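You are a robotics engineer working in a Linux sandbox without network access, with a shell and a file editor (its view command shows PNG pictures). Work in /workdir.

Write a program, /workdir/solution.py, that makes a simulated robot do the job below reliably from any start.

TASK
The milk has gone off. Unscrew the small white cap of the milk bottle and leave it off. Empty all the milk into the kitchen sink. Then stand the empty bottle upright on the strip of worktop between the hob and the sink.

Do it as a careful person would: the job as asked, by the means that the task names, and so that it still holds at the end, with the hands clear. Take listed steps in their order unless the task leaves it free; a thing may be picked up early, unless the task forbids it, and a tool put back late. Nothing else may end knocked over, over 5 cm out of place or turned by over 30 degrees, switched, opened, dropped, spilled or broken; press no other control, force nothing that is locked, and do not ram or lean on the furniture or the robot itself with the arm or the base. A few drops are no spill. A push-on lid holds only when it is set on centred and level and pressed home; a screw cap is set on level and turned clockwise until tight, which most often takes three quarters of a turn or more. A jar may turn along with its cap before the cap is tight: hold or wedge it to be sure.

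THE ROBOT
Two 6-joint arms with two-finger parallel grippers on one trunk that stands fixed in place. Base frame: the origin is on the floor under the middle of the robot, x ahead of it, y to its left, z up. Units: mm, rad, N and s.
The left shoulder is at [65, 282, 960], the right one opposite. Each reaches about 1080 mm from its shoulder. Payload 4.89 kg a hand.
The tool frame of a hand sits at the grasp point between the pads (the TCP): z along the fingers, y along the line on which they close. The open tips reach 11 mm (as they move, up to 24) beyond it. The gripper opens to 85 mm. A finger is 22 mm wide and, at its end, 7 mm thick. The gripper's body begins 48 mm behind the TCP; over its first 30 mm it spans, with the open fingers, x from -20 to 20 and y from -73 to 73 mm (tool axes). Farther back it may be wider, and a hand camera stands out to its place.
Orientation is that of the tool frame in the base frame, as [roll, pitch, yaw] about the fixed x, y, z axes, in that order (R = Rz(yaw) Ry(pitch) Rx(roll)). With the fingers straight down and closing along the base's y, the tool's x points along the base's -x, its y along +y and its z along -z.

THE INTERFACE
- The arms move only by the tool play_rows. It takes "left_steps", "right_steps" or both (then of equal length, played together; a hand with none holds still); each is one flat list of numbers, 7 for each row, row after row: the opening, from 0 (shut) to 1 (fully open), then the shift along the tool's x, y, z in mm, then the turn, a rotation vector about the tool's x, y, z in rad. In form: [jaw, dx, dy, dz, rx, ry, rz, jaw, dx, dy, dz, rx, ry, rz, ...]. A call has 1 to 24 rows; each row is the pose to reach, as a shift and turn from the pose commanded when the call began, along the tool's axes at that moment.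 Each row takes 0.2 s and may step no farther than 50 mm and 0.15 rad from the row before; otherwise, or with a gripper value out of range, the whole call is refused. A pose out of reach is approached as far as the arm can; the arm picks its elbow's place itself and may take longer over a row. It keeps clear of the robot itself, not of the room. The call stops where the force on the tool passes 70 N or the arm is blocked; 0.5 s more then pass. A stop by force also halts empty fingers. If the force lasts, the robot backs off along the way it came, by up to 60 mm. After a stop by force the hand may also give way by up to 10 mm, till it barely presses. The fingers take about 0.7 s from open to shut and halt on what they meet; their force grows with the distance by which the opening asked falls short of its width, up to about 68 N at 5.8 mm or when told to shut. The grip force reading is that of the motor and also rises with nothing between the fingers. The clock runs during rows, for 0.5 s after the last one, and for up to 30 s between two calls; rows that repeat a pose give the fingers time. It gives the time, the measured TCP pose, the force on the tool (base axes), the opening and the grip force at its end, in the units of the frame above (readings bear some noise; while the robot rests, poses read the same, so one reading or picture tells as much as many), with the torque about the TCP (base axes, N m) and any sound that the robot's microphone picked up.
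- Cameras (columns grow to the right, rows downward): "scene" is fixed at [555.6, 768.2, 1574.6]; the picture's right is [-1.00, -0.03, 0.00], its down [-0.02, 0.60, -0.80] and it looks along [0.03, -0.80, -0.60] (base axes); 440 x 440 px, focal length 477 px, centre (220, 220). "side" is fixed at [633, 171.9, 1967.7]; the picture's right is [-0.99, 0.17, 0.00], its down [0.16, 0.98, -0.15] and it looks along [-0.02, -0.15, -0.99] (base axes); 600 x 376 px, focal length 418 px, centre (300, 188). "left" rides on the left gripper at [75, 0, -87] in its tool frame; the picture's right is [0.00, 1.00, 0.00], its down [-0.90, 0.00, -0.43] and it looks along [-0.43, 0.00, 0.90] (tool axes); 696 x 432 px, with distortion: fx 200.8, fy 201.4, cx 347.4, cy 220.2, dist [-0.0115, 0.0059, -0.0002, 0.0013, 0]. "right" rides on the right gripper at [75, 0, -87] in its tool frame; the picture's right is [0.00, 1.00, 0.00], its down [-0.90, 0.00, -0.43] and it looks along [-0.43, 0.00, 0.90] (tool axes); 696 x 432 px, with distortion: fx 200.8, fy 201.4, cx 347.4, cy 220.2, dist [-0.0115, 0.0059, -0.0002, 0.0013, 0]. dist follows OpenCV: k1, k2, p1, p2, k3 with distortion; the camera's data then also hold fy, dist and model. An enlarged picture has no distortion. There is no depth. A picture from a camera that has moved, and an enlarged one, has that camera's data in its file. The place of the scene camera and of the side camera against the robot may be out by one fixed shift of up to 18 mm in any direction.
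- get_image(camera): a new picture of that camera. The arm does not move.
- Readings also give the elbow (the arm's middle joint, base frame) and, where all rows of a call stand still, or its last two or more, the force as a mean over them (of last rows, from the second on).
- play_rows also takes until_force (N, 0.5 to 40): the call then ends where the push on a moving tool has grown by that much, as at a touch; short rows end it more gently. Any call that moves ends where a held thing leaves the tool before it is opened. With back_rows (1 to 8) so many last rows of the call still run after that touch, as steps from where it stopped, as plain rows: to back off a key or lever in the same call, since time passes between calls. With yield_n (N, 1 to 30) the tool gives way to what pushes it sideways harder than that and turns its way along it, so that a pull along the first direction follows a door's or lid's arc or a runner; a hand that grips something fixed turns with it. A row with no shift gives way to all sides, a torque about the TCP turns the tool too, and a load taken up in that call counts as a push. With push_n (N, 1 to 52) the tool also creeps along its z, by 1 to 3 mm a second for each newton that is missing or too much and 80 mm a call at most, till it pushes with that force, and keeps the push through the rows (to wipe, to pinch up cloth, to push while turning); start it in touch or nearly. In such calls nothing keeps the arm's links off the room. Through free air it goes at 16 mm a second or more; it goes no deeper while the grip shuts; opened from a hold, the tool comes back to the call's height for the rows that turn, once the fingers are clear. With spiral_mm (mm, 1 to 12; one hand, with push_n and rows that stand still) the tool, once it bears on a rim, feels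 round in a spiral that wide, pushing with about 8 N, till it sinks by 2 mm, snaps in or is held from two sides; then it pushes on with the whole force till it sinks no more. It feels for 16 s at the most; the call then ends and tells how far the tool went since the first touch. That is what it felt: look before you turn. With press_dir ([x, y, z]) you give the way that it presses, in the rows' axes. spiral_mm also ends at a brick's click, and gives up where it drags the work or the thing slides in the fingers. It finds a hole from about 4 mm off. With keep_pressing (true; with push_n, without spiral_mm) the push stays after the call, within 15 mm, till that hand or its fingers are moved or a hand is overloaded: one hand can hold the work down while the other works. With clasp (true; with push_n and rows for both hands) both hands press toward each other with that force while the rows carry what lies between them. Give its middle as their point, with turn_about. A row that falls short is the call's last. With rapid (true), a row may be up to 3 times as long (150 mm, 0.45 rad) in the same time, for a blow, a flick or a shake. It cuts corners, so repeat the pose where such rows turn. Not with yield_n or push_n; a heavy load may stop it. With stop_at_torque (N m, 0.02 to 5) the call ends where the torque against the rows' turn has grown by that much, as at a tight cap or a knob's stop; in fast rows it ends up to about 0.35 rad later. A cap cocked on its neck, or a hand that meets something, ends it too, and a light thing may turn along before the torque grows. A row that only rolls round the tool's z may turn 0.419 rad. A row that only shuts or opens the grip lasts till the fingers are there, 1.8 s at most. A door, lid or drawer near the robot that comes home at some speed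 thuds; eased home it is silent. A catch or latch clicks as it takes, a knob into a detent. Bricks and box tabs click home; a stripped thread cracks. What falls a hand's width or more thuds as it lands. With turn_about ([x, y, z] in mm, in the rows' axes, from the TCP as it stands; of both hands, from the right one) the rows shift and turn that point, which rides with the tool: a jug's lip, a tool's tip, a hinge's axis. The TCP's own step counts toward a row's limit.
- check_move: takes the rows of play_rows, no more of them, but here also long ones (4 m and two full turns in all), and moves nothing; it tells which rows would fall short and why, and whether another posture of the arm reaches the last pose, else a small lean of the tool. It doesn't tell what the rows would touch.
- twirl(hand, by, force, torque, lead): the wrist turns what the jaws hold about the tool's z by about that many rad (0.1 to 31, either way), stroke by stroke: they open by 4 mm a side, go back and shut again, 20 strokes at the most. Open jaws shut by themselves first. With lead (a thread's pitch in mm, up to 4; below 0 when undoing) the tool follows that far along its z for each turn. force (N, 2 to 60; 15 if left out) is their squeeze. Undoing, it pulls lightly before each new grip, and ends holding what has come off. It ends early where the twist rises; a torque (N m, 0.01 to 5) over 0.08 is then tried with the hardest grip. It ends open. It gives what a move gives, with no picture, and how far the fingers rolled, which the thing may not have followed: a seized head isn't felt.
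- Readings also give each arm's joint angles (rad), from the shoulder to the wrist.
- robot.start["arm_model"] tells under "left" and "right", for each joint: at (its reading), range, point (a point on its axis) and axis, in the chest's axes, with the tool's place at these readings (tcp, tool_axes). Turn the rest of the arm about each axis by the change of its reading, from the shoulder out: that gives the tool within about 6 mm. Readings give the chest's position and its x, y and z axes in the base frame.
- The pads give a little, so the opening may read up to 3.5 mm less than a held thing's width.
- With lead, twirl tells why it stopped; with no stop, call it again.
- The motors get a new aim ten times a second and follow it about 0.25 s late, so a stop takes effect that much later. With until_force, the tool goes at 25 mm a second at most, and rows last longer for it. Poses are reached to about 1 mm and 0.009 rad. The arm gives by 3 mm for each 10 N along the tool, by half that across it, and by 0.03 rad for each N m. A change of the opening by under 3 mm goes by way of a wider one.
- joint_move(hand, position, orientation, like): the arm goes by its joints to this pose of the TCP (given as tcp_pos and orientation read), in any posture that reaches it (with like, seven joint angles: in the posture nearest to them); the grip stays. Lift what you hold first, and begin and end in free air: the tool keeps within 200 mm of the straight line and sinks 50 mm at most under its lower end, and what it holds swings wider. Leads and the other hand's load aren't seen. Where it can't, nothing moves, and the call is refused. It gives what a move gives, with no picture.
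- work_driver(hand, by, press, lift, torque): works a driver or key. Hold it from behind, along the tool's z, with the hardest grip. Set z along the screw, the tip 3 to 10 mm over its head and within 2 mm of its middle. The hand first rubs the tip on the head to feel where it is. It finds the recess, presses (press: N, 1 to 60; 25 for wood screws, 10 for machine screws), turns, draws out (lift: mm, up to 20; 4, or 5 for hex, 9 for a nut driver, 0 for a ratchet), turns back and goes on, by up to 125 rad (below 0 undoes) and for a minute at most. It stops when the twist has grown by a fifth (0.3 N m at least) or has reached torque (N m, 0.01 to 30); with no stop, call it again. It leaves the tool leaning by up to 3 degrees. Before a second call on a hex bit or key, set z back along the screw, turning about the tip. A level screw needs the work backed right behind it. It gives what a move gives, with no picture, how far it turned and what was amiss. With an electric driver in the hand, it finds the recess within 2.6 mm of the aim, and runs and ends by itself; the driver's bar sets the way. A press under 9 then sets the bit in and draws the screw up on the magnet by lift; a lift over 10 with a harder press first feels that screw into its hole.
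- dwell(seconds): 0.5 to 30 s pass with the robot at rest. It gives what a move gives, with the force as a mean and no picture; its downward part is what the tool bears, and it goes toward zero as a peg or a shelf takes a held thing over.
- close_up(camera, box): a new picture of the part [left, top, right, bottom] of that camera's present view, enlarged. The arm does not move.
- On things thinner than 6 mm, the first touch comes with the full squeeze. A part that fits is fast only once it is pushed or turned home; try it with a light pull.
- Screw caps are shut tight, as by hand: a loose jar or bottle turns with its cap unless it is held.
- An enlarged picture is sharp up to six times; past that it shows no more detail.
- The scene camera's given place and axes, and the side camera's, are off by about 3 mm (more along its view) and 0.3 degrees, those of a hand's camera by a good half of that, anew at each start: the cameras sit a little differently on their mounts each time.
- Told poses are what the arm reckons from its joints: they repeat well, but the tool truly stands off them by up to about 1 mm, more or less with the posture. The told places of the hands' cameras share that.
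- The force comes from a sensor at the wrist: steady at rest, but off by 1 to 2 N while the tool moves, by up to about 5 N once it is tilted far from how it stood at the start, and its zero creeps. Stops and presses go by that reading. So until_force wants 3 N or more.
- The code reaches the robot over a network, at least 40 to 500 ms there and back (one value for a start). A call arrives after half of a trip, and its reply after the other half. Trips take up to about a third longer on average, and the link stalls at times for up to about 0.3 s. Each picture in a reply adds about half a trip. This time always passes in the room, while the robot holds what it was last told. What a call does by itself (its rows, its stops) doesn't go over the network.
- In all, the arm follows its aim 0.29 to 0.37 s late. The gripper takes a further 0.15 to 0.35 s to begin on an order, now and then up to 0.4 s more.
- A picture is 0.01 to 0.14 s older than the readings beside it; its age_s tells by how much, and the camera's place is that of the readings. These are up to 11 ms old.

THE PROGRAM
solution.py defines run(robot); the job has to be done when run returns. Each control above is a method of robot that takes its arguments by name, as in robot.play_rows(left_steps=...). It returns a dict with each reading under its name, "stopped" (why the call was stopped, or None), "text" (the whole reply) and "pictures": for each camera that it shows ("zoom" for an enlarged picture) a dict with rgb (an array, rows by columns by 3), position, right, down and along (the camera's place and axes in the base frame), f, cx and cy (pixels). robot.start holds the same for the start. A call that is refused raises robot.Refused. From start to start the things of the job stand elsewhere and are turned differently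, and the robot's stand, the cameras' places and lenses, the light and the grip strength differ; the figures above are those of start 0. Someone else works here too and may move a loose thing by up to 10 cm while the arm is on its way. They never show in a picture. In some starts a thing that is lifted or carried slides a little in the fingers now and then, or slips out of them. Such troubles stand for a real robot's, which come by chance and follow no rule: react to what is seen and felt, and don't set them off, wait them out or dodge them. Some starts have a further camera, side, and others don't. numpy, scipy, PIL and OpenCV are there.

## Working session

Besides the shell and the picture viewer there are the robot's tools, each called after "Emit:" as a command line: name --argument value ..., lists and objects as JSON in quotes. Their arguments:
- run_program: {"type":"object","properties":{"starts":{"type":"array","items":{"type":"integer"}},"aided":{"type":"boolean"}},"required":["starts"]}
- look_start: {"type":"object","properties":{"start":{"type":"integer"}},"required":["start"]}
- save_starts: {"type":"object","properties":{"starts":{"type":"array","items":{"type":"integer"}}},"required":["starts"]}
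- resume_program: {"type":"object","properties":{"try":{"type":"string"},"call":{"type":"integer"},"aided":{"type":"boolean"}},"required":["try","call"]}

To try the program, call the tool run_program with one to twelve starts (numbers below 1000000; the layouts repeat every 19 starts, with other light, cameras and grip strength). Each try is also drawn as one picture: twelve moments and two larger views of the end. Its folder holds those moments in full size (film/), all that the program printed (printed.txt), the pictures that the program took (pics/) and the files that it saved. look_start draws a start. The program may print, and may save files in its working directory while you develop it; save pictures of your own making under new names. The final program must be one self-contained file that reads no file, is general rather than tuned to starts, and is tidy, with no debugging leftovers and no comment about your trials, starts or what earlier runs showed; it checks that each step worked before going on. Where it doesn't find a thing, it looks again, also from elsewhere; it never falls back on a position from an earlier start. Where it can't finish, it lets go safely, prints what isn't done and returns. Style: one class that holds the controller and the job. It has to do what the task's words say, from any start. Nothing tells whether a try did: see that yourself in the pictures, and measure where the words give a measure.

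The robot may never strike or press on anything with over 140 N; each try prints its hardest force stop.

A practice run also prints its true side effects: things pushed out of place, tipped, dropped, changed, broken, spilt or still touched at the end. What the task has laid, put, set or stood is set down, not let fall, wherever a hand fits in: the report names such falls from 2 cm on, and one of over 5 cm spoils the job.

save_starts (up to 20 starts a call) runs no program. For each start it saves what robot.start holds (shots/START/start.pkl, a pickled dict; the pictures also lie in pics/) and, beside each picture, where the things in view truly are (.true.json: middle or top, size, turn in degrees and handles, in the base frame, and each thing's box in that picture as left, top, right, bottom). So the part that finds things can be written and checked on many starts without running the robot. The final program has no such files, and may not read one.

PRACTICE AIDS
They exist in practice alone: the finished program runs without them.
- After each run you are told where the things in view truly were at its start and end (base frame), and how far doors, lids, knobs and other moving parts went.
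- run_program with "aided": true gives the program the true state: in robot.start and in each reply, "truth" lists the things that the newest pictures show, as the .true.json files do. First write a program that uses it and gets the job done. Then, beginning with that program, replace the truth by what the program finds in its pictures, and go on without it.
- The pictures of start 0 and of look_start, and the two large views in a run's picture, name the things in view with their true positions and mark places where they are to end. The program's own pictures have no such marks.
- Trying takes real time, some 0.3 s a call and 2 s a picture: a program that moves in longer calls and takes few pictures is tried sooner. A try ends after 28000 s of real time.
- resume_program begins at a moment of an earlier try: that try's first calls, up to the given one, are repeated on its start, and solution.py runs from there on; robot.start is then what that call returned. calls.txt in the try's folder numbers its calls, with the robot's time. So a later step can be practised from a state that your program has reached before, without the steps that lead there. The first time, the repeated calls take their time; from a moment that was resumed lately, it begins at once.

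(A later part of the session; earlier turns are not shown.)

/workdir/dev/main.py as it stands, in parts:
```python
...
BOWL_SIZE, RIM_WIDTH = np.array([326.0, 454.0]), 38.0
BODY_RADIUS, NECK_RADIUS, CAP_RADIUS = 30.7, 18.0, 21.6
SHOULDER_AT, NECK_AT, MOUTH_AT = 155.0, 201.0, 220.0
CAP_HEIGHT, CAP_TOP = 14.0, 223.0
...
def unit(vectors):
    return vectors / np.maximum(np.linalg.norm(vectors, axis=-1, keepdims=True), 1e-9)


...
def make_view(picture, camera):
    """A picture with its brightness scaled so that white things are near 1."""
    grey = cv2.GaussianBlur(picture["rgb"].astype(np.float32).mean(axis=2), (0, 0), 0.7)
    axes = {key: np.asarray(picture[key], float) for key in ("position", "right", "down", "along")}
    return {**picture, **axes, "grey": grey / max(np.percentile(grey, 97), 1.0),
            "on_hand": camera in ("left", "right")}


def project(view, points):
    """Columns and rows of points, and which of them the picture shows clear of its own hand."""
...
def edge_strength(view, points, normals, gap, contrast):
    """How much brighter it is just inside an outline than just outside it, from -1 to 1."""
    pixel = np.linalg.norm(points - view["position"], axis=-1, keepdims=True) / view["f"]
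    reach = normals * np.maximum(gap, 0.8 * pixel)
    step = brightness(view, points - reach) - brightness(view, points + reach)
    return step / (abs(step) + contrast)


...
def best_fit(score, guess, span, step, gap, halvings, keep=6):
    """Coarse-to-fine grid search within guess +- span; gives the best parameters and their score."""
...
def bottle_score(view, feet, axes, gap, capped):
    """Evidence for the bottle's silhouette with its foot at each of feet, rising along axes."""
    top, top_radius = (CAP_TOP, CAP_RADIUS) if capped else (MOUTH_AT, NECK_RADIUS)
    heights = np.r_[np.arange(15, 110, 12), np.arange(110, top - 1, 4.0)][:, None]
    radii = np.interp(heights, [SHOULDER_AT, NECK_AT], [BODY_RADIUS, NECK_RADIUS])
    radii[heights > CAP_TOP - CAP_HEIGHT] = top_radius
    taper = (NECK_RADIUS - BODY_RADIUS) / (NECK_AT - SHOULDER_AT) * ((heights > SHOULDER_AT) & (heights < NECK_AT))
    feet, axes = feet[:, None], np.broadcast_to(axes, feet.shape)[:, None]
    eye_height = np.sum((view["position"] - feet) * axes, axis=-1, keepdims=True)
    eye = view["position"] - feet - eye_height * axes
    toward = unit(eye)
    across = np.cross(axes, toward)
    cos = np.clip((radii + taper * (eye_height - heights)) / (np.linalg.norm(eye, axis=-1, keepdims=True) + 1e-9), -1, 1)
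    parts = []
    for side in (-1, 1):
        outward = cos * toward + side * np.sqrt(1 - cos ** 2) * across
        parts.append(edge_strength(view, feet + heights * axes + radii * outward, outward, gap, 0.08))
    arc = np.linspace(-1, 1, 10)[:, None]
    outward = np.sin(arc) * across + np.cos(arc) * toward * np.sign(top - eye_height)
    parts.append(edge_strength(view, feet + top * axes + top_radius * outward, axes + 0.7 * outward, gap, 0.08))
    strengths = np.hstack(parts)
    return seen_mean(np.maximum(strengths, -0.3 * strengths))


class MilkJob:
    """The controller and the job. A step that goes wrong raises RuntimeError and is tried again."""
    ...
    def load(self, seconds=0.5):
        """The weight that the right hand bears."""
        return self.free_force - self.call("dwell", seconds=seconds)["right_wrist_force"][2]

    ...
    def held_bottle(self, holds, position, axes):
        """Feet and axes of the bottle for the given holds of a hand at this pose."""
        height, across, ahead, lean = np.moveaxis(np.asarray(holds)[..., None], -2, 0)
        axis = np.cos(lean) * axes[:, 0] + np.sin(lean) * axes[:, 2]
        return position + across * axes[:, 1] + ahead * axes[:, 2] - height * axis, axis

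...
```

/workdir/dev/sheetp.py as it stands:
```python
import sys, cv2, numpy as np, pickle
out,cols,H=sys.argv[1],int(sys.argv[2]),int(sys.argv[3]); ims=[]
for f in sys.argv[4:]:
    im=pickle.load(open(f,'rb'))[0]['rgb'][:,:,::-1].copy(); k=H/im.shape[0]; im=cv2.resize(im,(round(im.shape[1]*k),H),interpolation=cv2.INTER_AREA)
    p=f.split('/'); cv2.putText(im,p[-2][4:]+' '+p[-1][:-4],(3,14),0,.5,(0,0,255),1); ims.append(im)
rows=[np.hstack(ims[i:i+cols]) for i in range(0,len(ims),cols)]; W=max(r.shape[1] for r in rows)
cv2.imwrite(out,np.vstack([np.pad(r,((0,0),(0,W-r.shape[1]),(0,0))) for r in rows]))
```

View /tmp/s.png

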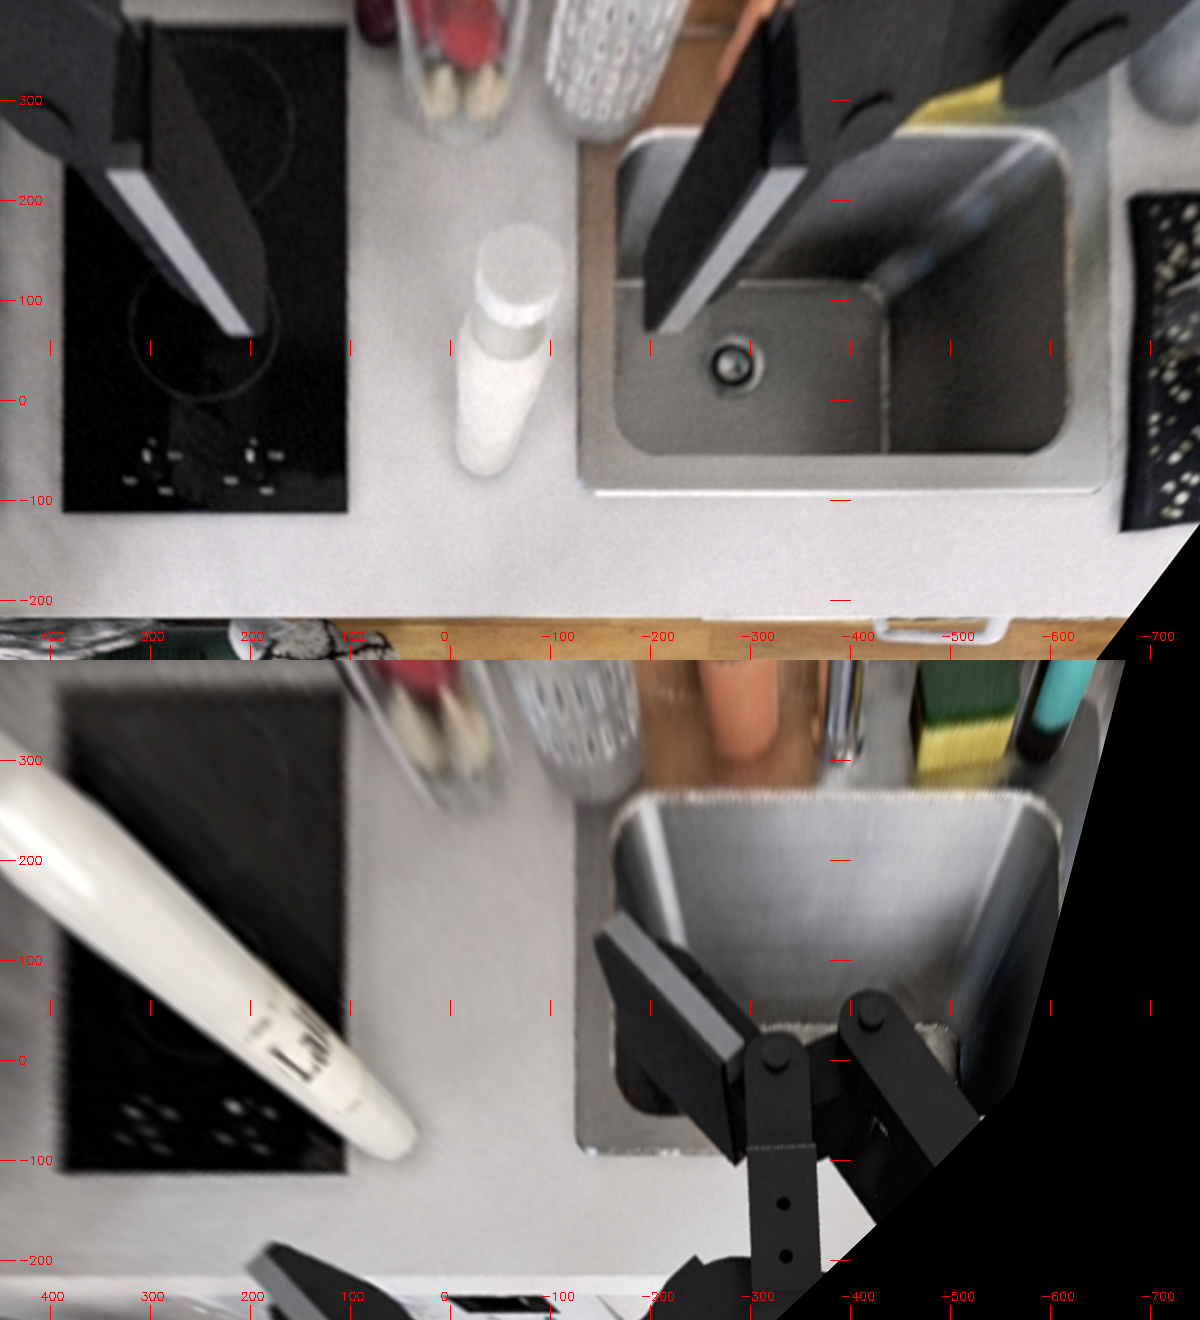

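```bash
cd /workdir && python dev/sheetp.py /tmp/s2.png 2 432 runs/009_start13/p0{36,63,67,77}.pkl runs/009_start20/p0{67,77}.pkl; python -c "
import pickle
p,T,S=pickle.load(open('runs/009_start13/p067.pkl','rb')); print(T['milk bottle']); print(S)"
```

```text
{'name': 'milk bottle', 'centre': [716.0, 106.0, 1064.0], 'size': [62.0, 62.0, 220.0], 'yaw': 37.0, 'tilt': 0, 'foot_top_z': [954.0, 1174.0]}
{'left_tcp_pos': [592.8, 190.7, 1276.8], 'left_orientation': [-3.138, 0.403, -3.138], 'left_wrist_force': [1.0, 0.1, 0.0], 'left_ft_torque': [0.01, 0.09, -0.04], 'left_width': 85.2, 'left_grasp_force': 0.1, 'left_joint angles': [0.208, -0.003, 0.0, 1.379, 1.772, 1.649, 0.194], 'left_elbow': [56.9, 412.8, 1384.9], 'right_tcp_pos': [715.0, 105.2, 1053.8], 'right_orientation': [-1.241, -1.567, -1.398], 'right_wrist_force': [-2.4, -2.0, -7.0], 'right_ft_torque': [0.35, -0.65, 0.2], 'right_width': 60.8, 'right_grasp_force': 65.7, 'right_joint angles': [0.522, 0.574, 0.0, 1.426, 0.431, -1.59, 0.003], 'right_elbow': [257.0, -299.1, 1317.0], "left joints allow a turn about the tool's z of": [3.142, -2.793], "right joints allow a turn about the tool's z of": [2.967, -2.967], 'left_mean force': [0.48, 0.88, 0.37], 'right_mean force': [-2.22, -2.24, -6.61]}
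```

View /tmp/s2.png

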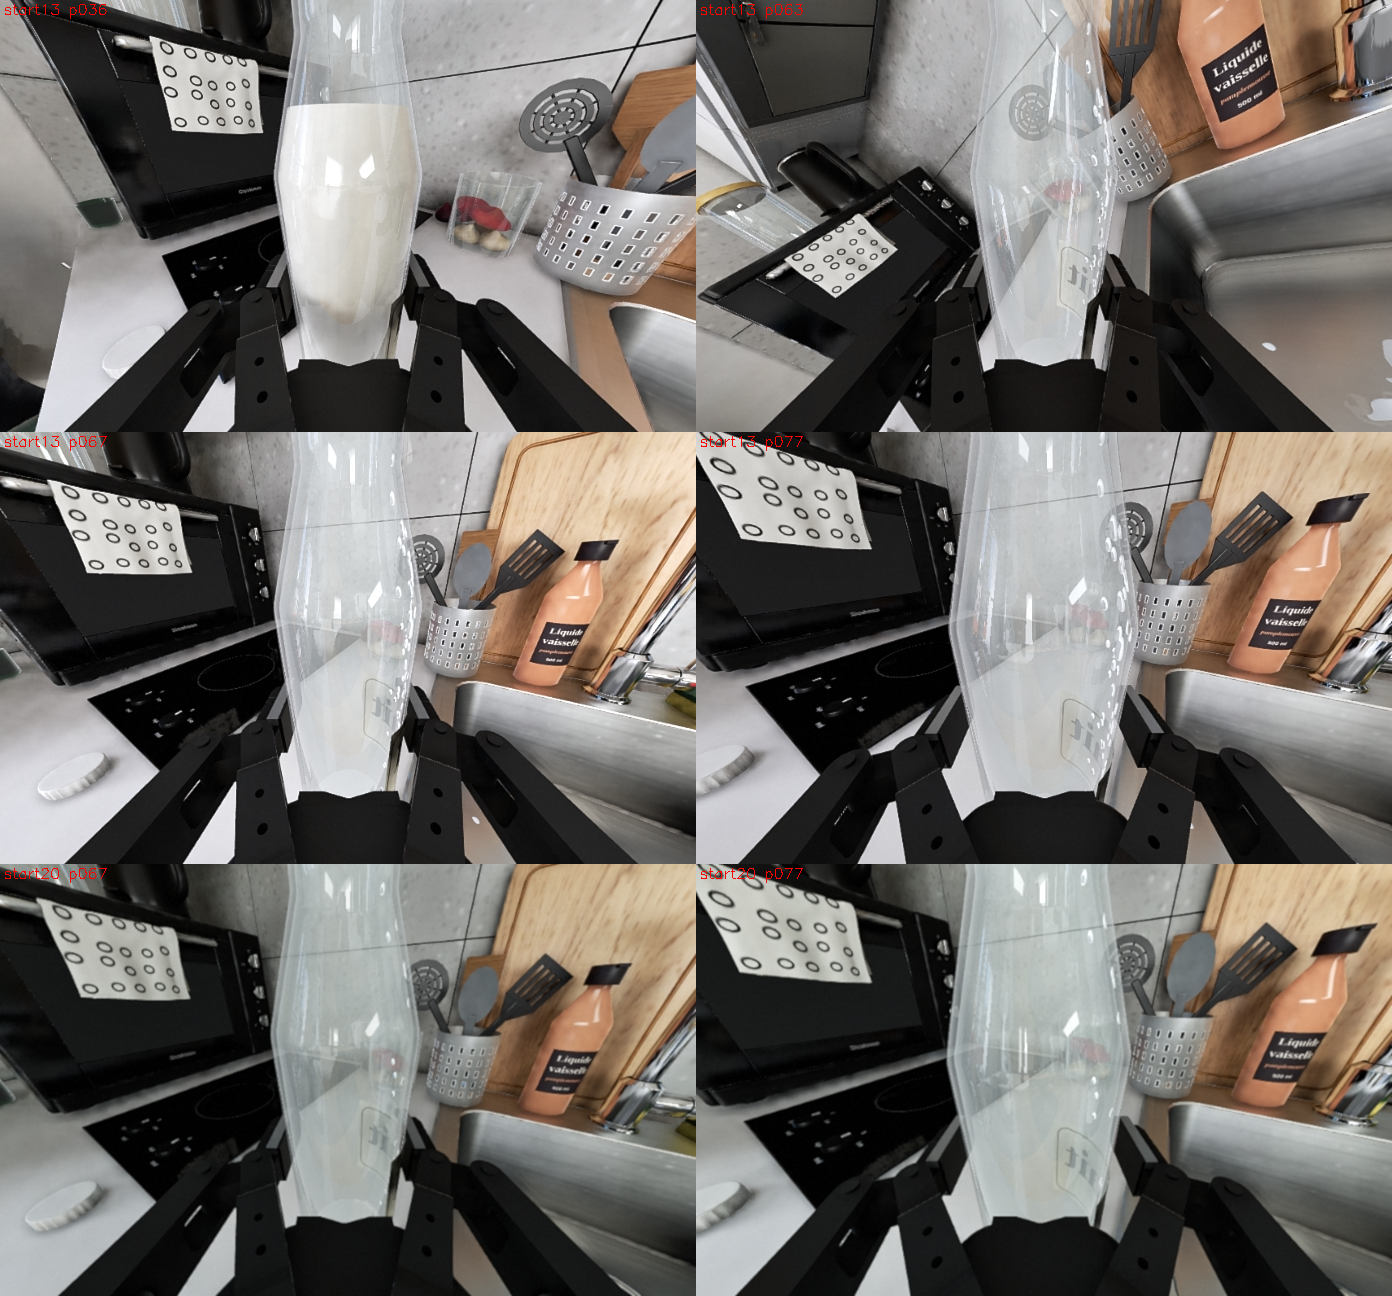

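```bash
cd /workdir/dev && cat > data.py <<'EOF'
import glob,pickle,re,numpy as np
from scipy.spatial.transform import Rotation
def items(pat,kinds):
    out=[]
    for d in sorted(glob.glob('/workdir/runs/'+pat)):
        for l in open(d+'/printed.txt'):
            m=re.match(r'(\d+) look<(\S+) (\w)',l)
            if m and any(m.group(2).startswith(k) for k in kinds):
                out.append((f'{d}/p{int(m.group(1)):03d}.pkl',m.group(2)))
    return out
def get(f):
    p,T,S=pickle.load(open(f,'rb'))
    pos=np.array(S['right_tcp_pos']); A=Rotation.from_euler('xyz',S['right_orientation']).as_matrix()
    c=np.array(T['milk bottle']['centre'])
    capped='milk bottle cap' not in T or abs(np.linalg.norm(np.array(T['milk bottle cap']['centre'])-c)-106)<5
    return p,T,pos,A,c,capped
EOF
cat > t_prof.py <<'EOF'
from main import *
from data import *
import matplotlib; matplotlib.use('Agg')
EOF
python -c "import matplotlib" ; cat > t_prof.py <<'EOF'
from main import *
from data import *
I=items('009_start*',['fit_hold'])
# average of horizontal gradient magnitude over one run's pictures (same hold)
ims=[]
for s in (2,3,19):
    fs=[f for f,k in I if f'start{s}/' in f][1:]
    G=np.mean([pickle.load(open(f,'rb'))[0]['rgb'].astype(float).mean(2) for f in fs],0)
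    g=cv2.Sobel(G,cv2.CV_64F,1,0,ksize=1)
    im=np.clip(128+g*4,0,255).astype(np.uint8)[:380,250:450]
    im=cv2.cvtColor(cv2.resize(im,None,fx=3,fy=3,interpolation=cv2.INTER_CUBIC),cv2.COLOR_GRAY2BGR)
    p,T,pos,A,c,capped=get(fs[0]); v=make_view(p,'right')
    foot=c-110*A[:,0]
    for wall,col in ((0,(0,0,255)),(2.4,(0,255,0))):
      for h in range(10,215,10):
        r=np.interp(h,[SHOULDER_AT,NECK_AT],[BODY_RADIUS,NECK_RADIUS])-wall
        taper=(NECK_RADIUS - BODY_RADIUS) / (NECK_AT - SHOULDER_AT)*(SHOULDER_AT<h<NECK_AT)
        eh=(v['position']-foot)@A[:,0]; eye=v['position']-foot-eh*A[:,0]; t=unit(eye); ac=np.cross(A[:,0],t)
        cs=(r+taper*(eh-h))/np.linalg.norm(eye)
        for sd in(-1,1):
            cc,rr,ok=project(v,foot+h*A[:,0]+r*(cs*t+sd*np.sqrt(1-cs*cs)*ac))
            cv2.circle(im,(int((cc-250)*3),int(rr*3)),1,col,-1)
    ims.append(im)
cv2.imwrite('/tmp/s.png',np.hstack(ims))
EOF
python t_prof.py
```

```text
Traceback (most recent call last):
  File "<string>", line 1, in <module>
    import matplotlib
ModuleNotFoundError: No module named 'matplotlib'
```

View /tmp/s.png

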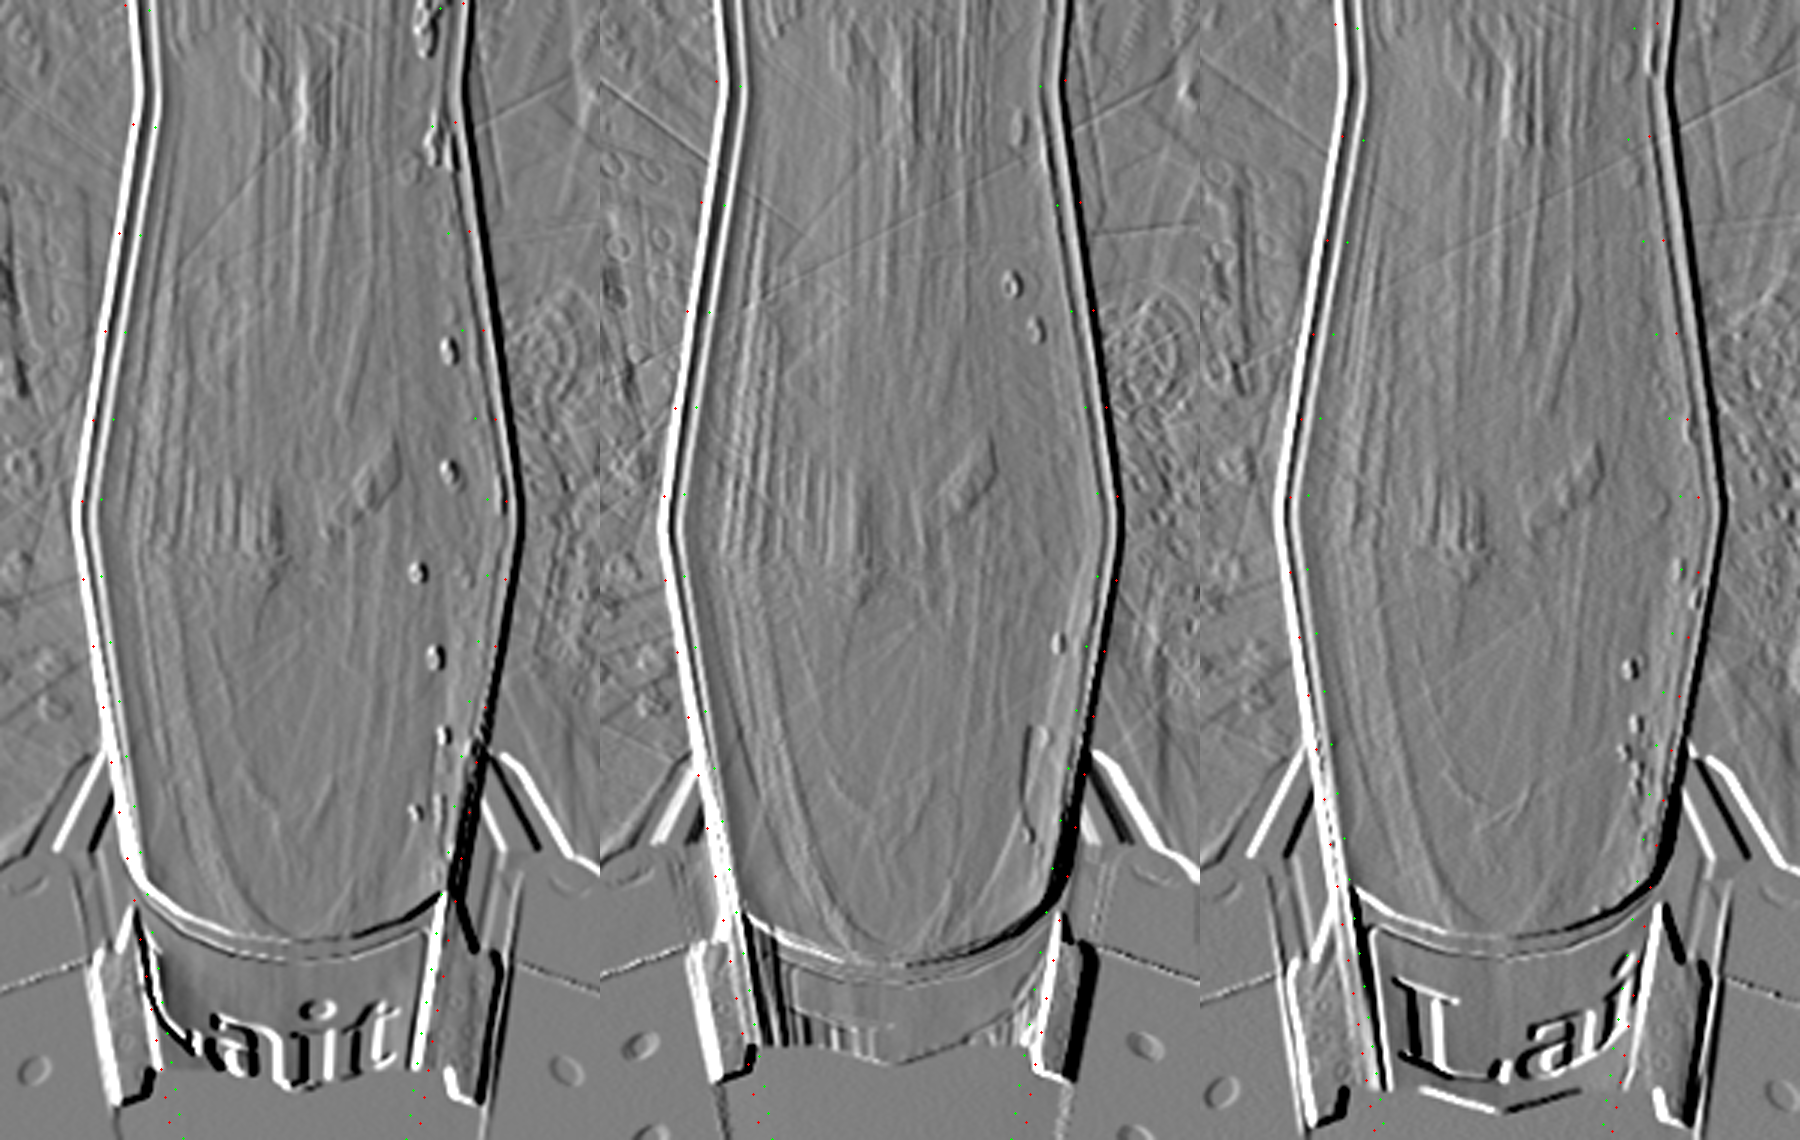

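```bash
cd /workdir/dev && python - <<'EOF'
s=open('main.py').read()
s=s.replace("""    for side in (-1, 1):
        outward = cos * toward + side * np.sqrt(1 - cos ** 2) * across
        parts.append(edge_strength(view, feet + heights * axes + radii * outward, outward, gap, 0.08))
""","""    for side, inset in itertools.product((-1, 1), (0, WALL)):
        outward = cos * toward + side * np.sqrt(1 - cos ** 2) * across
        parts.append(edge_strength(view, feet + heights * axes + (radii - inset) * outward, outward, gap, 0.08))
""")
s=s.replace("BODY_RADIUS, NECK_RADIUS, CAP_RADIUS = 30.7, 18.0, 21.6","BODY_RADIUS, NECK_RADIUS, CAP_RADIUS, WALL = 30.7, 18.0, 21.6, 1.5")
open('main.py','w').write(s)
EOF
cat > t_cal.py <<'EOF'
import main as M
from main import *
from data import *
from scipy.optimize import minimize
np.set_printoptions(precision=2,suppress=True,linewidth=200)
I=items('009_start*',['fit_hold'])
for s in (2,3,7,9,12,14,19):
    fs=[f for f,k in I if f'start{s}/' in f][1:]
    G=np.mean([pickle.load(open(f,'rb'))[0]['rgb'].astype(float) for f in fs],0)
    p,T,pos,A,c,capped=get(fs[0]); p=dict(p,rgb=G); v=make_view(p,'right')
    tr=np.mean([(get(f)[4]-get(f)[2])@get(f)[3] for f in fs],0); true=np.array([110-tr[0],tr[1],tr[2],0])
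    def f(x):
        M.BODY_RADIUS,M.NECK_RADIUS,M.WALL,M.SHOULDER_AT,M.NECK_AT=x[:5]
        foot=pos+(true[1]+x[5])*A[:,1]+true[2]*A[:,2]-true[0]*A[:,0]
        return -bottle_score(v,foot[None],unit(A[:,0]+x[6]/100*A[:,1]),0.5,False)[0]
    best=None
    rng=np.random.default_rng(0)
    for k in range(12):
        x0=np.array([31,18.3,1.5,154,199,0,0])+rng.normal(size=7)*[.4,.4,.1,1,1,.5,.1]
        r=minimize(f,x0,method='Nelder-Mead',options=dict(initial_simplex=x0+np.vstack([np.zeros(7),np.diag([.4,.4,.2,1,1,.4,.2])]),maxfev=700))
        if best is None or r.fun<best.fun: best=r
    print(s,true,best.x,best.fun)
EOF
python t_cal.py
```

```text
2 [100.57   0.18   2.77   0.  ] [ 31.24  18.07   0.12 157.61 203.74   0.5   -0.05] -0.7160903881122539
3 [99.38 -0.29 -3.35  0.  ] [ 29.81  17.52  -0.   157.47 200.04   0.47   0.2 ] -0.7121001900016487
7 [101.06  -0.14  -0.28   0.  ] [ 31.04  17.64   0.   157.17 204.53   0.42  -0.01] -0.606267854764864
9 [99.32 -0.34 -4.13  0.  ] [ 28.83  18.57   0.86 159.26 194.    -1.31  -0.15] -0.529274135440975
12 [98.29 -0.49 -0.57  0.  ] [ 30.33  17.71   0.   155.09 198.34  -0.75   0.61] -0.6668128595723735
14 [99.61 -0.51 -1.84  0.  ] [ 30.33  16.36   0.01 156.26 205.41   0.93  -0.31] -0.6823393586394074
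19 [101.2   -0.33   5.15   0.  ] [ 31.98  18.69   0.   158.94 204.16  -0.45   0.76] -0.7419930119668284
```

```bash
cd /workdir/dev && cat > t_cal.py <<'EOF'
import main as M
from main import *
from data import *
from scipy.optimize import minimize
np.set_printoptions(precision=2,suppress=True,linewidth=200)
I=items('009_start*',['fit_hold'])
for s in (2,3,7,9,12,14,19):
  fs=[f for f,k in I if f'start{s}/' in f][1:]
  G=np.mean([pickle.load(open(f,'rb'))[0]['rgb'].astype(float) for f in fs],0)
  p,T,pos,A,c,capped=get(fs[0]); p=dict(p,rgb=G); v=make_view(p,'right')
  tr=np.mean([(get(f)[4]-get(f)[2])@get(f)[3] for f in fs],0); true=np.array([110-tr[0],tr[1],tr[2],0])
  for W in (1.3,1.5,1.7):
    def f(x):
        M.BODY_RADIUS,M.WALL=31,W
        M.NECK_RADIUS,M.SHOULDER_AT,M.NECK_AT=x[:3]
        foot=pos+(true[1]+x[4])*A[:,1]+(true[2]+x[3])*A[:,2]-true[0]*A[:,0]
        return -bottle_score(v,foot[None],unit(A[:,0]+x[5]/100*A[:,1]),0.5,False)[0]
    best=None
    rng=np.random.default_rng(0)
    for k in range(25):
        x0=np.array([18.3,157,202,-true[2]/2,0,0])+rng.normal(size=6)*[.4,1,1,2,.5,.1]
        r=minimize(f,x0,method='Nelder-Mead',options=dict(initial_simplex=x0+np.vstack([np.zeros(6),np.diag([.4,1,1,1,.4,.2])]),maxfev=400))
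        if best is None or r.fun<best.fun: best=r
    print(s,W,true,best.x,round(best.fun,3))
EOF
python t_cal.py
```

```text
2 1.3 [100.57   0.18   2.77   0.  ] [ 18.36 158.26 201.7   -0.83   0.13   0.52] -0.546
2 1.5 [100.57   0.18   2.77   0.  ] [ 17.97 157.6  202.53   0.59  -0.05   0.25] -0.557
2 1.7 [100.57   0.18   2.77   0.  ] [ 18.06 158.23 202.49   0.57  -0.28   0.37] -0.577
3 1.3 [99.38 -0.29 -3.35  0.  ] [ 18.01 157.16 202.03   1.08   0.69   0.04] -0.5
3 1.5 [99.38 -0.29 -3.35  0.  ] [ 18.57 156.06 198.94   3.99   0.54   0.14] -0.512
3 1.7 [99.38 -0.29 -3.35  0.  ] [ 18.07 156.06 200.68   3.61   0.49   0.18] -0.546
7 1.3 [101.06  -0.14  -0.28   0.  ] [ 18.33 161.06 204.55  -3.36   0.5   -0.14] -0.506
7 1.5 [101.06  -0.14  -0.28   0.  ] [ 18.74 161.23 203.28  -3.49   0.42  -0.1 ] -0.525
7 1.7 [101.06  -0.14  -0.28   0.  ] [ 18.28 161.13 204.67  -4.01   0.03   0.17] -0.524
9 1.3 [99.32 -0.34 -4.13  0.  ] [ 18.51 155.7  198.61   4.3   -1.73   0.52] -0.529
9 1.5 [99.32 -0.34 -4.13  0.  ] [ 17.17 154.76 201.41   5.64  -1.16  -0.33] -0.555
9 1.7 [99.32 -0.34 -4.13  0.  ] [ 17.84 155.71 199.35   5.49  -1.12  -0.35] -0.58
12 1.3 [98.29 -0.49 -0.57  0.  ] [ 17.92 154.84 199.22   3.12  -0.25   0.35] -0.501
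12 1.5 [98.29 -0.49 -0.57  0.  ] [ 18.02 155.11 199.14   3.01  -0.41   0.44] -0.539
12 1.7 [98.29 -0.49 -0.57  0.  ] [ 18.1  155.29 199.03   2.7   -0.64   0.58] -0.564
14 1.3 [99.61 -0.51 -1.84  0.  ] [ 18.1  156.32 200.33   1.5    0.96   0.03] -0.574
14 1.5 [99.61 -0.51 -1.84  0.  ] [ 17.74 155.82 200.9    2.5    0.58  -0.09] -0.597
14 1.7 [99.61 -0.51 -1.84  0.  ] [ 17.86 156.09 200.68   2.36   0.73  -0.19] -0.616
19 1.3 [101.2   -0.33   5.15   0.  ] [ 18.48 158.9  202.13  -2.03   0.26   0.48] -0.513
19 1.5 [101.2   -0.33   5.15   0.  ] [ 18.02 159.14 203.62  -2.42   0.02   0.61] -0.54
19 1.7 [101.2   -0.33   5.15   0.  ] [ 18.02 158.47 203.01  -2.45   0.17   0.4 ] -0.566
```

```bash
cd /workdir/dev && nproc && python - <<'EOF'
s=open('main.py').read()
s=s.replace("WALL = 30.7, 18.0, 21.6, 1.5","WALL = 31.0, 18.0, 21.6, 1.9")
s=s.replace("SHOULDER_AT, NECK_AT, MOUTH_AT = 155.0, 201.0, 220.0","SHOULDER_AT, NECK_AT, MOUTH_AT = 157.0, 201.5, 220.0")
open('main.py','w').write(s)
EOF
cat > t_hold.py <<'EOF'
import main as M, sys, time
from main import *
from data import *
from multiprocessing import Pool
np.set_printoptions(precision=2,suppress=True,linewidth=200)
I=items('009_start*',['fit_hold<check'])
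def one(a):
    f,k=a
    p,T,pos,A,c,capped=get(f); v=make_view(p,'right'); tr=(c-pos)@A; true=np.array([110-tr[0],tr[1],tr[2],0])
    t=time.time()
    sc=lambda h,gap: bottle_score(v,*MilkJob.held_bottle(None,h,pos,A),gap,capped)
    e=np.array([110,0,0,0.])
    h,s=best_fit(sc,e,[48,2,8,.42],eval(sys.argv[1]),float(sys.argv[2]),2,keep=int(sys.argv[3]))
    return np.r_[h-true,s,time.time()-t]
with Pool(4) as P: R=np.array(P.map(one,I))
print(len(R),'mean',R.mean(0),'sd',R.std(0),'minscore',R[:,4].min())
for (f,k),r in zip(I,R):
    if abs(r[0])>6 or abs(r[3])>.06: print(f[-20:],r)
EOF
python t_hold.py "[4,2,4,.06]" 2 6;  python t_hold.py "[4,1,3,.06]" 2 20
```

```text
2
219 mean [ 2.48  0.49  2.82 -0.07  0.49  0.82] sd [5.81 0.92 5.51 0.11 0.07 0.1 ] minscore 0.23827217471215031
009_start11/p069.pkl [ 6.53  1.26  1.61 -0.09  0.52  0.78]
009_start12/p050.pkl [10.77  0.64  4.29 -0.18  0.41  0.94]
009_start12/p060.pkl [16.44  1.03  1.02 -0.03  0.41  0.83]
009_start12/p073.pkl [ 8.39  0.38  3.78 -0.14  0.43  0.83]
009_start13/p039.pkl [ 9.11  1.03  1.41 -0.23  0.45  0.79]
009_start13/p041.pkl [ 7.5   1.24  1.58 -0.15  0.43  0.8 ]
009_start13/p043.pkl [16.8   1.25  0.33 -0.27  0.43  0.9 ]
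009_start13/p045.pkl [14.17  0.65 -0.47 -0.21  0.42  0.76]
009_start13/p047.pkl [21.91  0.89 -0.89 -0.27  0.41  0.82]
009_start13/p051.pkl [ 7.61  0.22 -2.07 -0.09  0.43  0.8 ]
009_start13/p053.pkl [14.58  0.92 -0.07 -0.03  0.42  0.89]
009_start13/p055.pkl [15.55 -0.04 -1.23 -0.26  0.44  0.68]
009_start13/p059.pkl [ 6.48  1.37 -1.27 -0.03  0.47  0.71]
009_start13/p061.pkl [11.59  0.25  0.21 -0.2   0.49  0.72]
009_start13/p063.pkl [10.85  0.85  0.54 -0.18  0.47  0.73]
009_start13/p065.pkl [14.86 -0.56  0.64 -0.23  0.47  0.82]
009_start13/p067.pkl [ 9.2   0.76  1.73 -0.18  0.47  0.83]
009_start14/p051.pkl [ 7.11  1.21  3.12 -0.09  0.44  0.9 ]
009_start14/p053.pkl [ 8.03  0.7   2.32 -0.01  0.49  0.91]
009_start17/p060.pkl [ 6.47  1.3   0.67 -0.07  0.49  0.81]
009_start17/p064.pkl [ 6.71  0.03 -0.24 -0.12  0.48  0.94]
009_start17/p070.pkl [ 1.71  0.78  3.57 -0.09  0.5   0.79]
009_start17/p072.pkl [ 2.01  1.3   3.45 -0.09  0.48  0.88]
009_start17/p074.pkl [ 2.1   1.07  3.24 -0.09  0.47  0.86]
009_start18/p091.pkl [-0.12  1.11 16.13 -0.51  0.37  0.77]
009_start18/p093.pkl [ 2.8   1.24 15.33 -0.51  0.37  0.76]
009_start18/p096.pkl [-0.06  0.16 15.76 -0.51  0.34  0.83]
009_start18/p098.pkl [ 1.44  0.92 13.39 -0.43  0.37  0.84]
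009_start18/p100.pkl [ 1.4   0.31 15.28 -0.49  0.32  0.89]
009_start18/p102.pkl [-5.69  1.6  17.55 -0.51  0.29  0.92]
009_start18/p104.pkl [-17.21   2.06  21.81  -0.51   0.29   0.83]
009_start18/p106.pkl [-12.9    1.4   29.87  -0.38   0.28   0.79]
009_start18/p108.pkl [-32.56   0.71  29.08  -0.03   0.24   0.98]
009_start18/p110.pkl [-4.1   0.96 20.4  -0.21  0.27  0.88]
009_start18/p112.pkl [-4.16  1.53 19.34 -0.21  0.29  0.87]
009_start18/p116.pkl [-6.68  1.12 19.78 -0.2   0.31  0.88]
009_start18/p118.pkl [-3.65  3.86 21.88 -0.09  0.31  0.93]
009_start18/p120.pkl [-8.71  0.05 21.25 -0.21  0.3   0.89]
009_start18/p122.pkl [-2.79 -0.52 16.87 -0.28  0.31  0.88]
009_start18/p124.pkl [-5.05  0.06 15.09 -0.15  0.35  1.  ]
009_start18/p127.pkl [-5.25  0.06 15.09 -0.15  0.35  0.98]
009_start18/p130.pkl [-6.21  0.73 14.46 -0.12  0.36  0.96]
009_start19/p041.pkl [ 3.28  1.03 -3.46 -0.09  0.49  0.82]
009_start19/p043.pkl [ 3.7   0.83 -2.13 -0.15  0.44  0.7 ]
009_start19/p045.pkl [ 5.81  1.73 -2.98 -0.12  0.43  0.83]
009_start19/p049.pkl [ 5.12  1.83 -5.12 -0.07  0.5   0.95]
009_start19/p066.pkl [ 7.8   0.69 -2.28 -0.2   0.46  0.77]
009_start19/p068.pkl [ 3.91  0.74 -3.69 -0.07  0.47  0.81]
009_start19/p071.pkl [ 4.01  0.48 -4.58 -0.07  0.47  0.87]
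/009_start2/p063.pkl [ 6.69  1.05  0.18 -0.12  0.52  0.76]
009_start20/p041.pkl [ 7.5  -0.75  1.46 -0.1   0.48  0.83]
009_start20/p043.pkl [ 4.14  0.18  3.49 -0.12  0.45  0.82]
009_start20/p045.pkl [ 8.12 -0.61  1.16 -0.12  0.46  0.82]
009_start20/p047.pkl [ 6.85 -0.37  1.15 -0.09  0.47  0.81]
009_start20/p051.pkl [ 9.04 -0.53  1.67 -0.14  0.43  0.7 ]
009_start20/p053.pkl [ 7.36 -0.6   1.13 -0.1   0.46  1.03]
009_start20/p055.pkl [ 8.5  -0.34  1.01 -0.12  0.47  0.87]
009_start20/p063.pkl [ 7.77 -0.65  2.19 -0.1   0.48  0.83]
009_start20/p065.pkl [ 2.65 -1.33  5.8  -0.09  0.5   0.81]
009_start20/p067.pkl [ 4.5  -0.76  3.64 -0.09  0.49  0.84]
009_start20/p096.pkl [ 5.1  -0.62  3.94 -0.1   0.48  0.82]
/009_start3/p047.pkl [ 7.41  1.27  1.54 -0.09  0.45  0.72]
/009_start3/p049.pkl [ 8.34  0.76  2.32 -0.1   0.47  1.  ]
/009_start3/p053.pkl [ 6.44  1.24  2.15 -0.09  0.45  0.86]
/009_start3/p065.pkl [10.88  1.29  4.2  -0.18  0.43  0.87]
/009_start3/p067.pkl [16.69  0.3   4.28 -0.34  0.41  0.76]
/009_start7/p053.pkl [ 5.45  1.78 -2.79 -0.12  0.41  0.79]
/009_start7/p055.pkl [15.98  1.28 -3.18 -0.17  0.4   0.89]
/009_start7/p057.pkl [20.79  0.76  0.42 -0.28  0.42  0.67]
/009_start7/p063.pkl [20.68 -0.04  0.46 -0.36  0.43  0.45]
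/009_start7/p067.pkl [20.27 -1.21  0.61 -0.34  0.41  0.93]
/009_start9/p051.pkl [11.7  -0.54  4.1   0.    0.45  0.4 ]
/009_start9/p053.pkl [19.94  0.11  3.94 -0.21  0.46  0.84]
219 mean [ 1.51  0.51  2.6  -0.05  0.51  2.  ] sd [5.32 0.91 5.41 0.11 0.07 0.2 ] minscore 0.2428078959065099
009_start12/p050.pkl [ 7.77  0.39  1.79 -0.09  0.43  2.22]
009_start12/p052.pkl [ 8.08  0.68  1.47 -0.07  0.42  2.19]
009_start12/p060.pkl [14.44  0.53  1.52  0.    0.42  1.79]
009_start13/p045.pkl [ 5.17  1.4  -0.97 -0.09  0.43  1.97]
009_start13/p047.pkl [ 7.91  0.89 -1.89 -0.09  0.46  2.3 ]
009_start13/p051.pkl [ 6.61  1.47 -1.32 -0.03  0.45  2.15]
009_start13/p053.pkl [14.58  0.17 -2.07 -0.04  0.42  2.31]
009_start13/p055.pkl [ 7.55 -0.04 -2.23 -0.06  0.47  2.19]
009_start13/p063.pkl [10.85  0.85 -0.21 -0.17  0.47  2.12]
009_start13/p065.pkl [14.86 -0.56  0.64 -0.23  0.47  2.  ]
009_start13/p067.pkl [ 9.2   0.76  0.98 -0.17  0.47  1.85]
009_start14/p053.pkl [9.03 0.95 1.32 0.   0.51 2.19]
009_start17/p074.pkl [ 3.1   1.32  2.74 -0.09  0.49  2.13]
009_start18/p091.pkl [-0.12  0.86 16.13 -0.51  0.38  1.95]
009_start18/p093.pkl [ 1.8   1.49 16.33 -0.51  0.37  2.14]
009_start18/p096.pkl [-1.06  0.91 16.01 -0.51  0.35  1.87]
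009_start18/p098.pkl [-2.56  2.17 14.89 -0.49  0.38  2.02]
009_start18/p100.pkl [ 1.4   0.31 15.78 -0.49  0.33  2.04]
009_start18/p102.pkl [-5.69  1.6  17.3  -0.51  0.3   2.02]
009_start18/p104.pkl [-17.21   2.06  22.06  -0.51   0.3    2.2 ]
009_start18/p106.pkl [-12.9    1.4   29.87  -0.38   0.28   2.26]
009_start18/p108.pkl [-26.56   0.46  26.83  -0.06   0.24   2.54]
009_start18/p110.pkl [-4.1   0.96 20.4  -0.21  0.27  2.51]
009_start18/p112.pkl [-3.16  1.78 17.34 -0.18  0.3   2.36]
009_start18/p116.pkl [-6.68  1.12 19.78 -0.2   0.31  2.31]
009_start18/p118.pkl [-4.65  2.61 18.63 -0.1   0.31  2.42]
009_start18/p120.pkl [-8.71  0.05 21.   -0.21  0.3   2.27]
009_start18/p122.pkl [-4.79  0.23 15.62 -0.15  0.34  2.31]
009_start18/p124.pkl [-5.05  0.06 14.84 -0.15  0.35  2.14]
009_start18/p127.pkl [-12.25  -0.94  17.84  -0.12   0.35   2.37]
009_start18/p130.pkl [-5.21  0.98 14.46 -0.14  0.38  2.49]
009_start19/p041.pkl [ 3.28  1.03 -3.21 -0.09  0.48  1.94]
009_start19/p043.pkl [ 2.7   0.83 -3.63 -0.07  0.46  2.02]
009_start19/p045.pkl [ 5.81  1.73 -4.23 -0.09  0.45  2.04]
009_start19/p066.pkl [ 7.8   0.69 -2.28 -0.2   0.46  1.99]
009_start20/p045.pkl [ 8.12 -0.61  1.41 -0.12  0.46  1.93]
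009_start20/p047.pkl [ 8.85 -0.12  1.4  -0.14  0.49  1.92]
009_start20/p051.pkl [ 7.04 -0.53  1.17 -0.09  0.44  2.03]
009_start20/p061.pkl [ 9.26 -0.7   1.82 -0.14  0.5   1.92]
009_start20/p063.pkl [12.77 -0.4   1.44 -0.2   0.49  1.87]
009_start20/p067.pkl [ 3.5  -1.01  4.89 -0.09  0.52  1.87]
/009_start3/p047.pkl [ 7.41  1.27  1.79 -0.09  0.46  1.87]
/009_start3/p063.pkl [ 6.99  0.82  2.45 -0.09  0.47  1.94]
/009_start3/p065.pkl [ 8.88  1.29  3.45 -0.12  0.44  2.15]
/009_start3/p067.pkl [ 8.69  0.55  1.78 -0.1   0.44  1.87]
/009_start7/p057.pkl [20.79  0.76  0.17 -0.28  0.42  1.55]
/009_start7/p061.pkl [23.62 -0.46  0.82 -0.28  0.39  1.67]
/009_start7/p063.pkl [21.68  0.21 -0.54 -0.34  0.42  1.56]
/009_start7/p065.pkl [21.34 -0.45 -0.26 -0.34  0.44  2.09]
/009_start7/p067.pkl [21.27 -1.21  1.11 -0.36  0.43  1.99]
/009_start9/p051.pkl [11.7  -0.54  4.85  0.    0.46  1.36]
```

```bash
cd /workdir/dev && cat > t_strip.py <<'EOF'
import sys
from main import *
from data import *
ims=[]
for f in sys.argv[1:]:
    p,T,pos,A,c,capped=get('/workdir/runs/'+f+'.pkl'); v=make_view(p,'right')
    foot=c-110*A[:,0]
    h=np.arange(225,0,-.3)[:,None,None]; off=np.arange(-6,6,.1)[None,:,None]
    r=np.interp(h,[SHOULDER_AT,NECK_AT],[BODY_RADIUS,NECK_RADIUS])
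    taper=(NECK_RADIUS - BODY_RADIUS) / (NECK_AT - SHOULDER_AT)*((SHOULDER_AT<h)&(h<NECK_AT))
    eh=(v['position']-foot)@A[:,0]; eye=v['position']-foot-eh*A[:,0]; t=unit(eye); ac=np.cross(A[:,0],t)
    cs=(r+taper*(eh-h))/np.linalg.norm(eye)
    for sd in(-1,1):
        cc,rr,ok=project(v,foot+h*A[:,0]+(r+sd*off)*(cs*t+sd*np.sqrt(1-cs*cs)*ac))
        im=cv2.remap(p['rgb'][:,:,::-1],(cc-.5).astype(np.float32),(rr-.5).astype(np.float32),cv2.INTER_CUBIC)
        im[::12,60]=(0,0,255); im[~ok,0]=255
        ims.append(im)
    ims.append(np.zeros((len(h),10,3),np.uint8))
cv2.imwrite('/tmp/s.png',np.hstack(ims))
EOF
python t_strip.py 009_start13/p067 009_start13/p053 009_start7/p065 009_start20/p063 009_start9/p051 009_start12/p060
```

```text
(no output)
```

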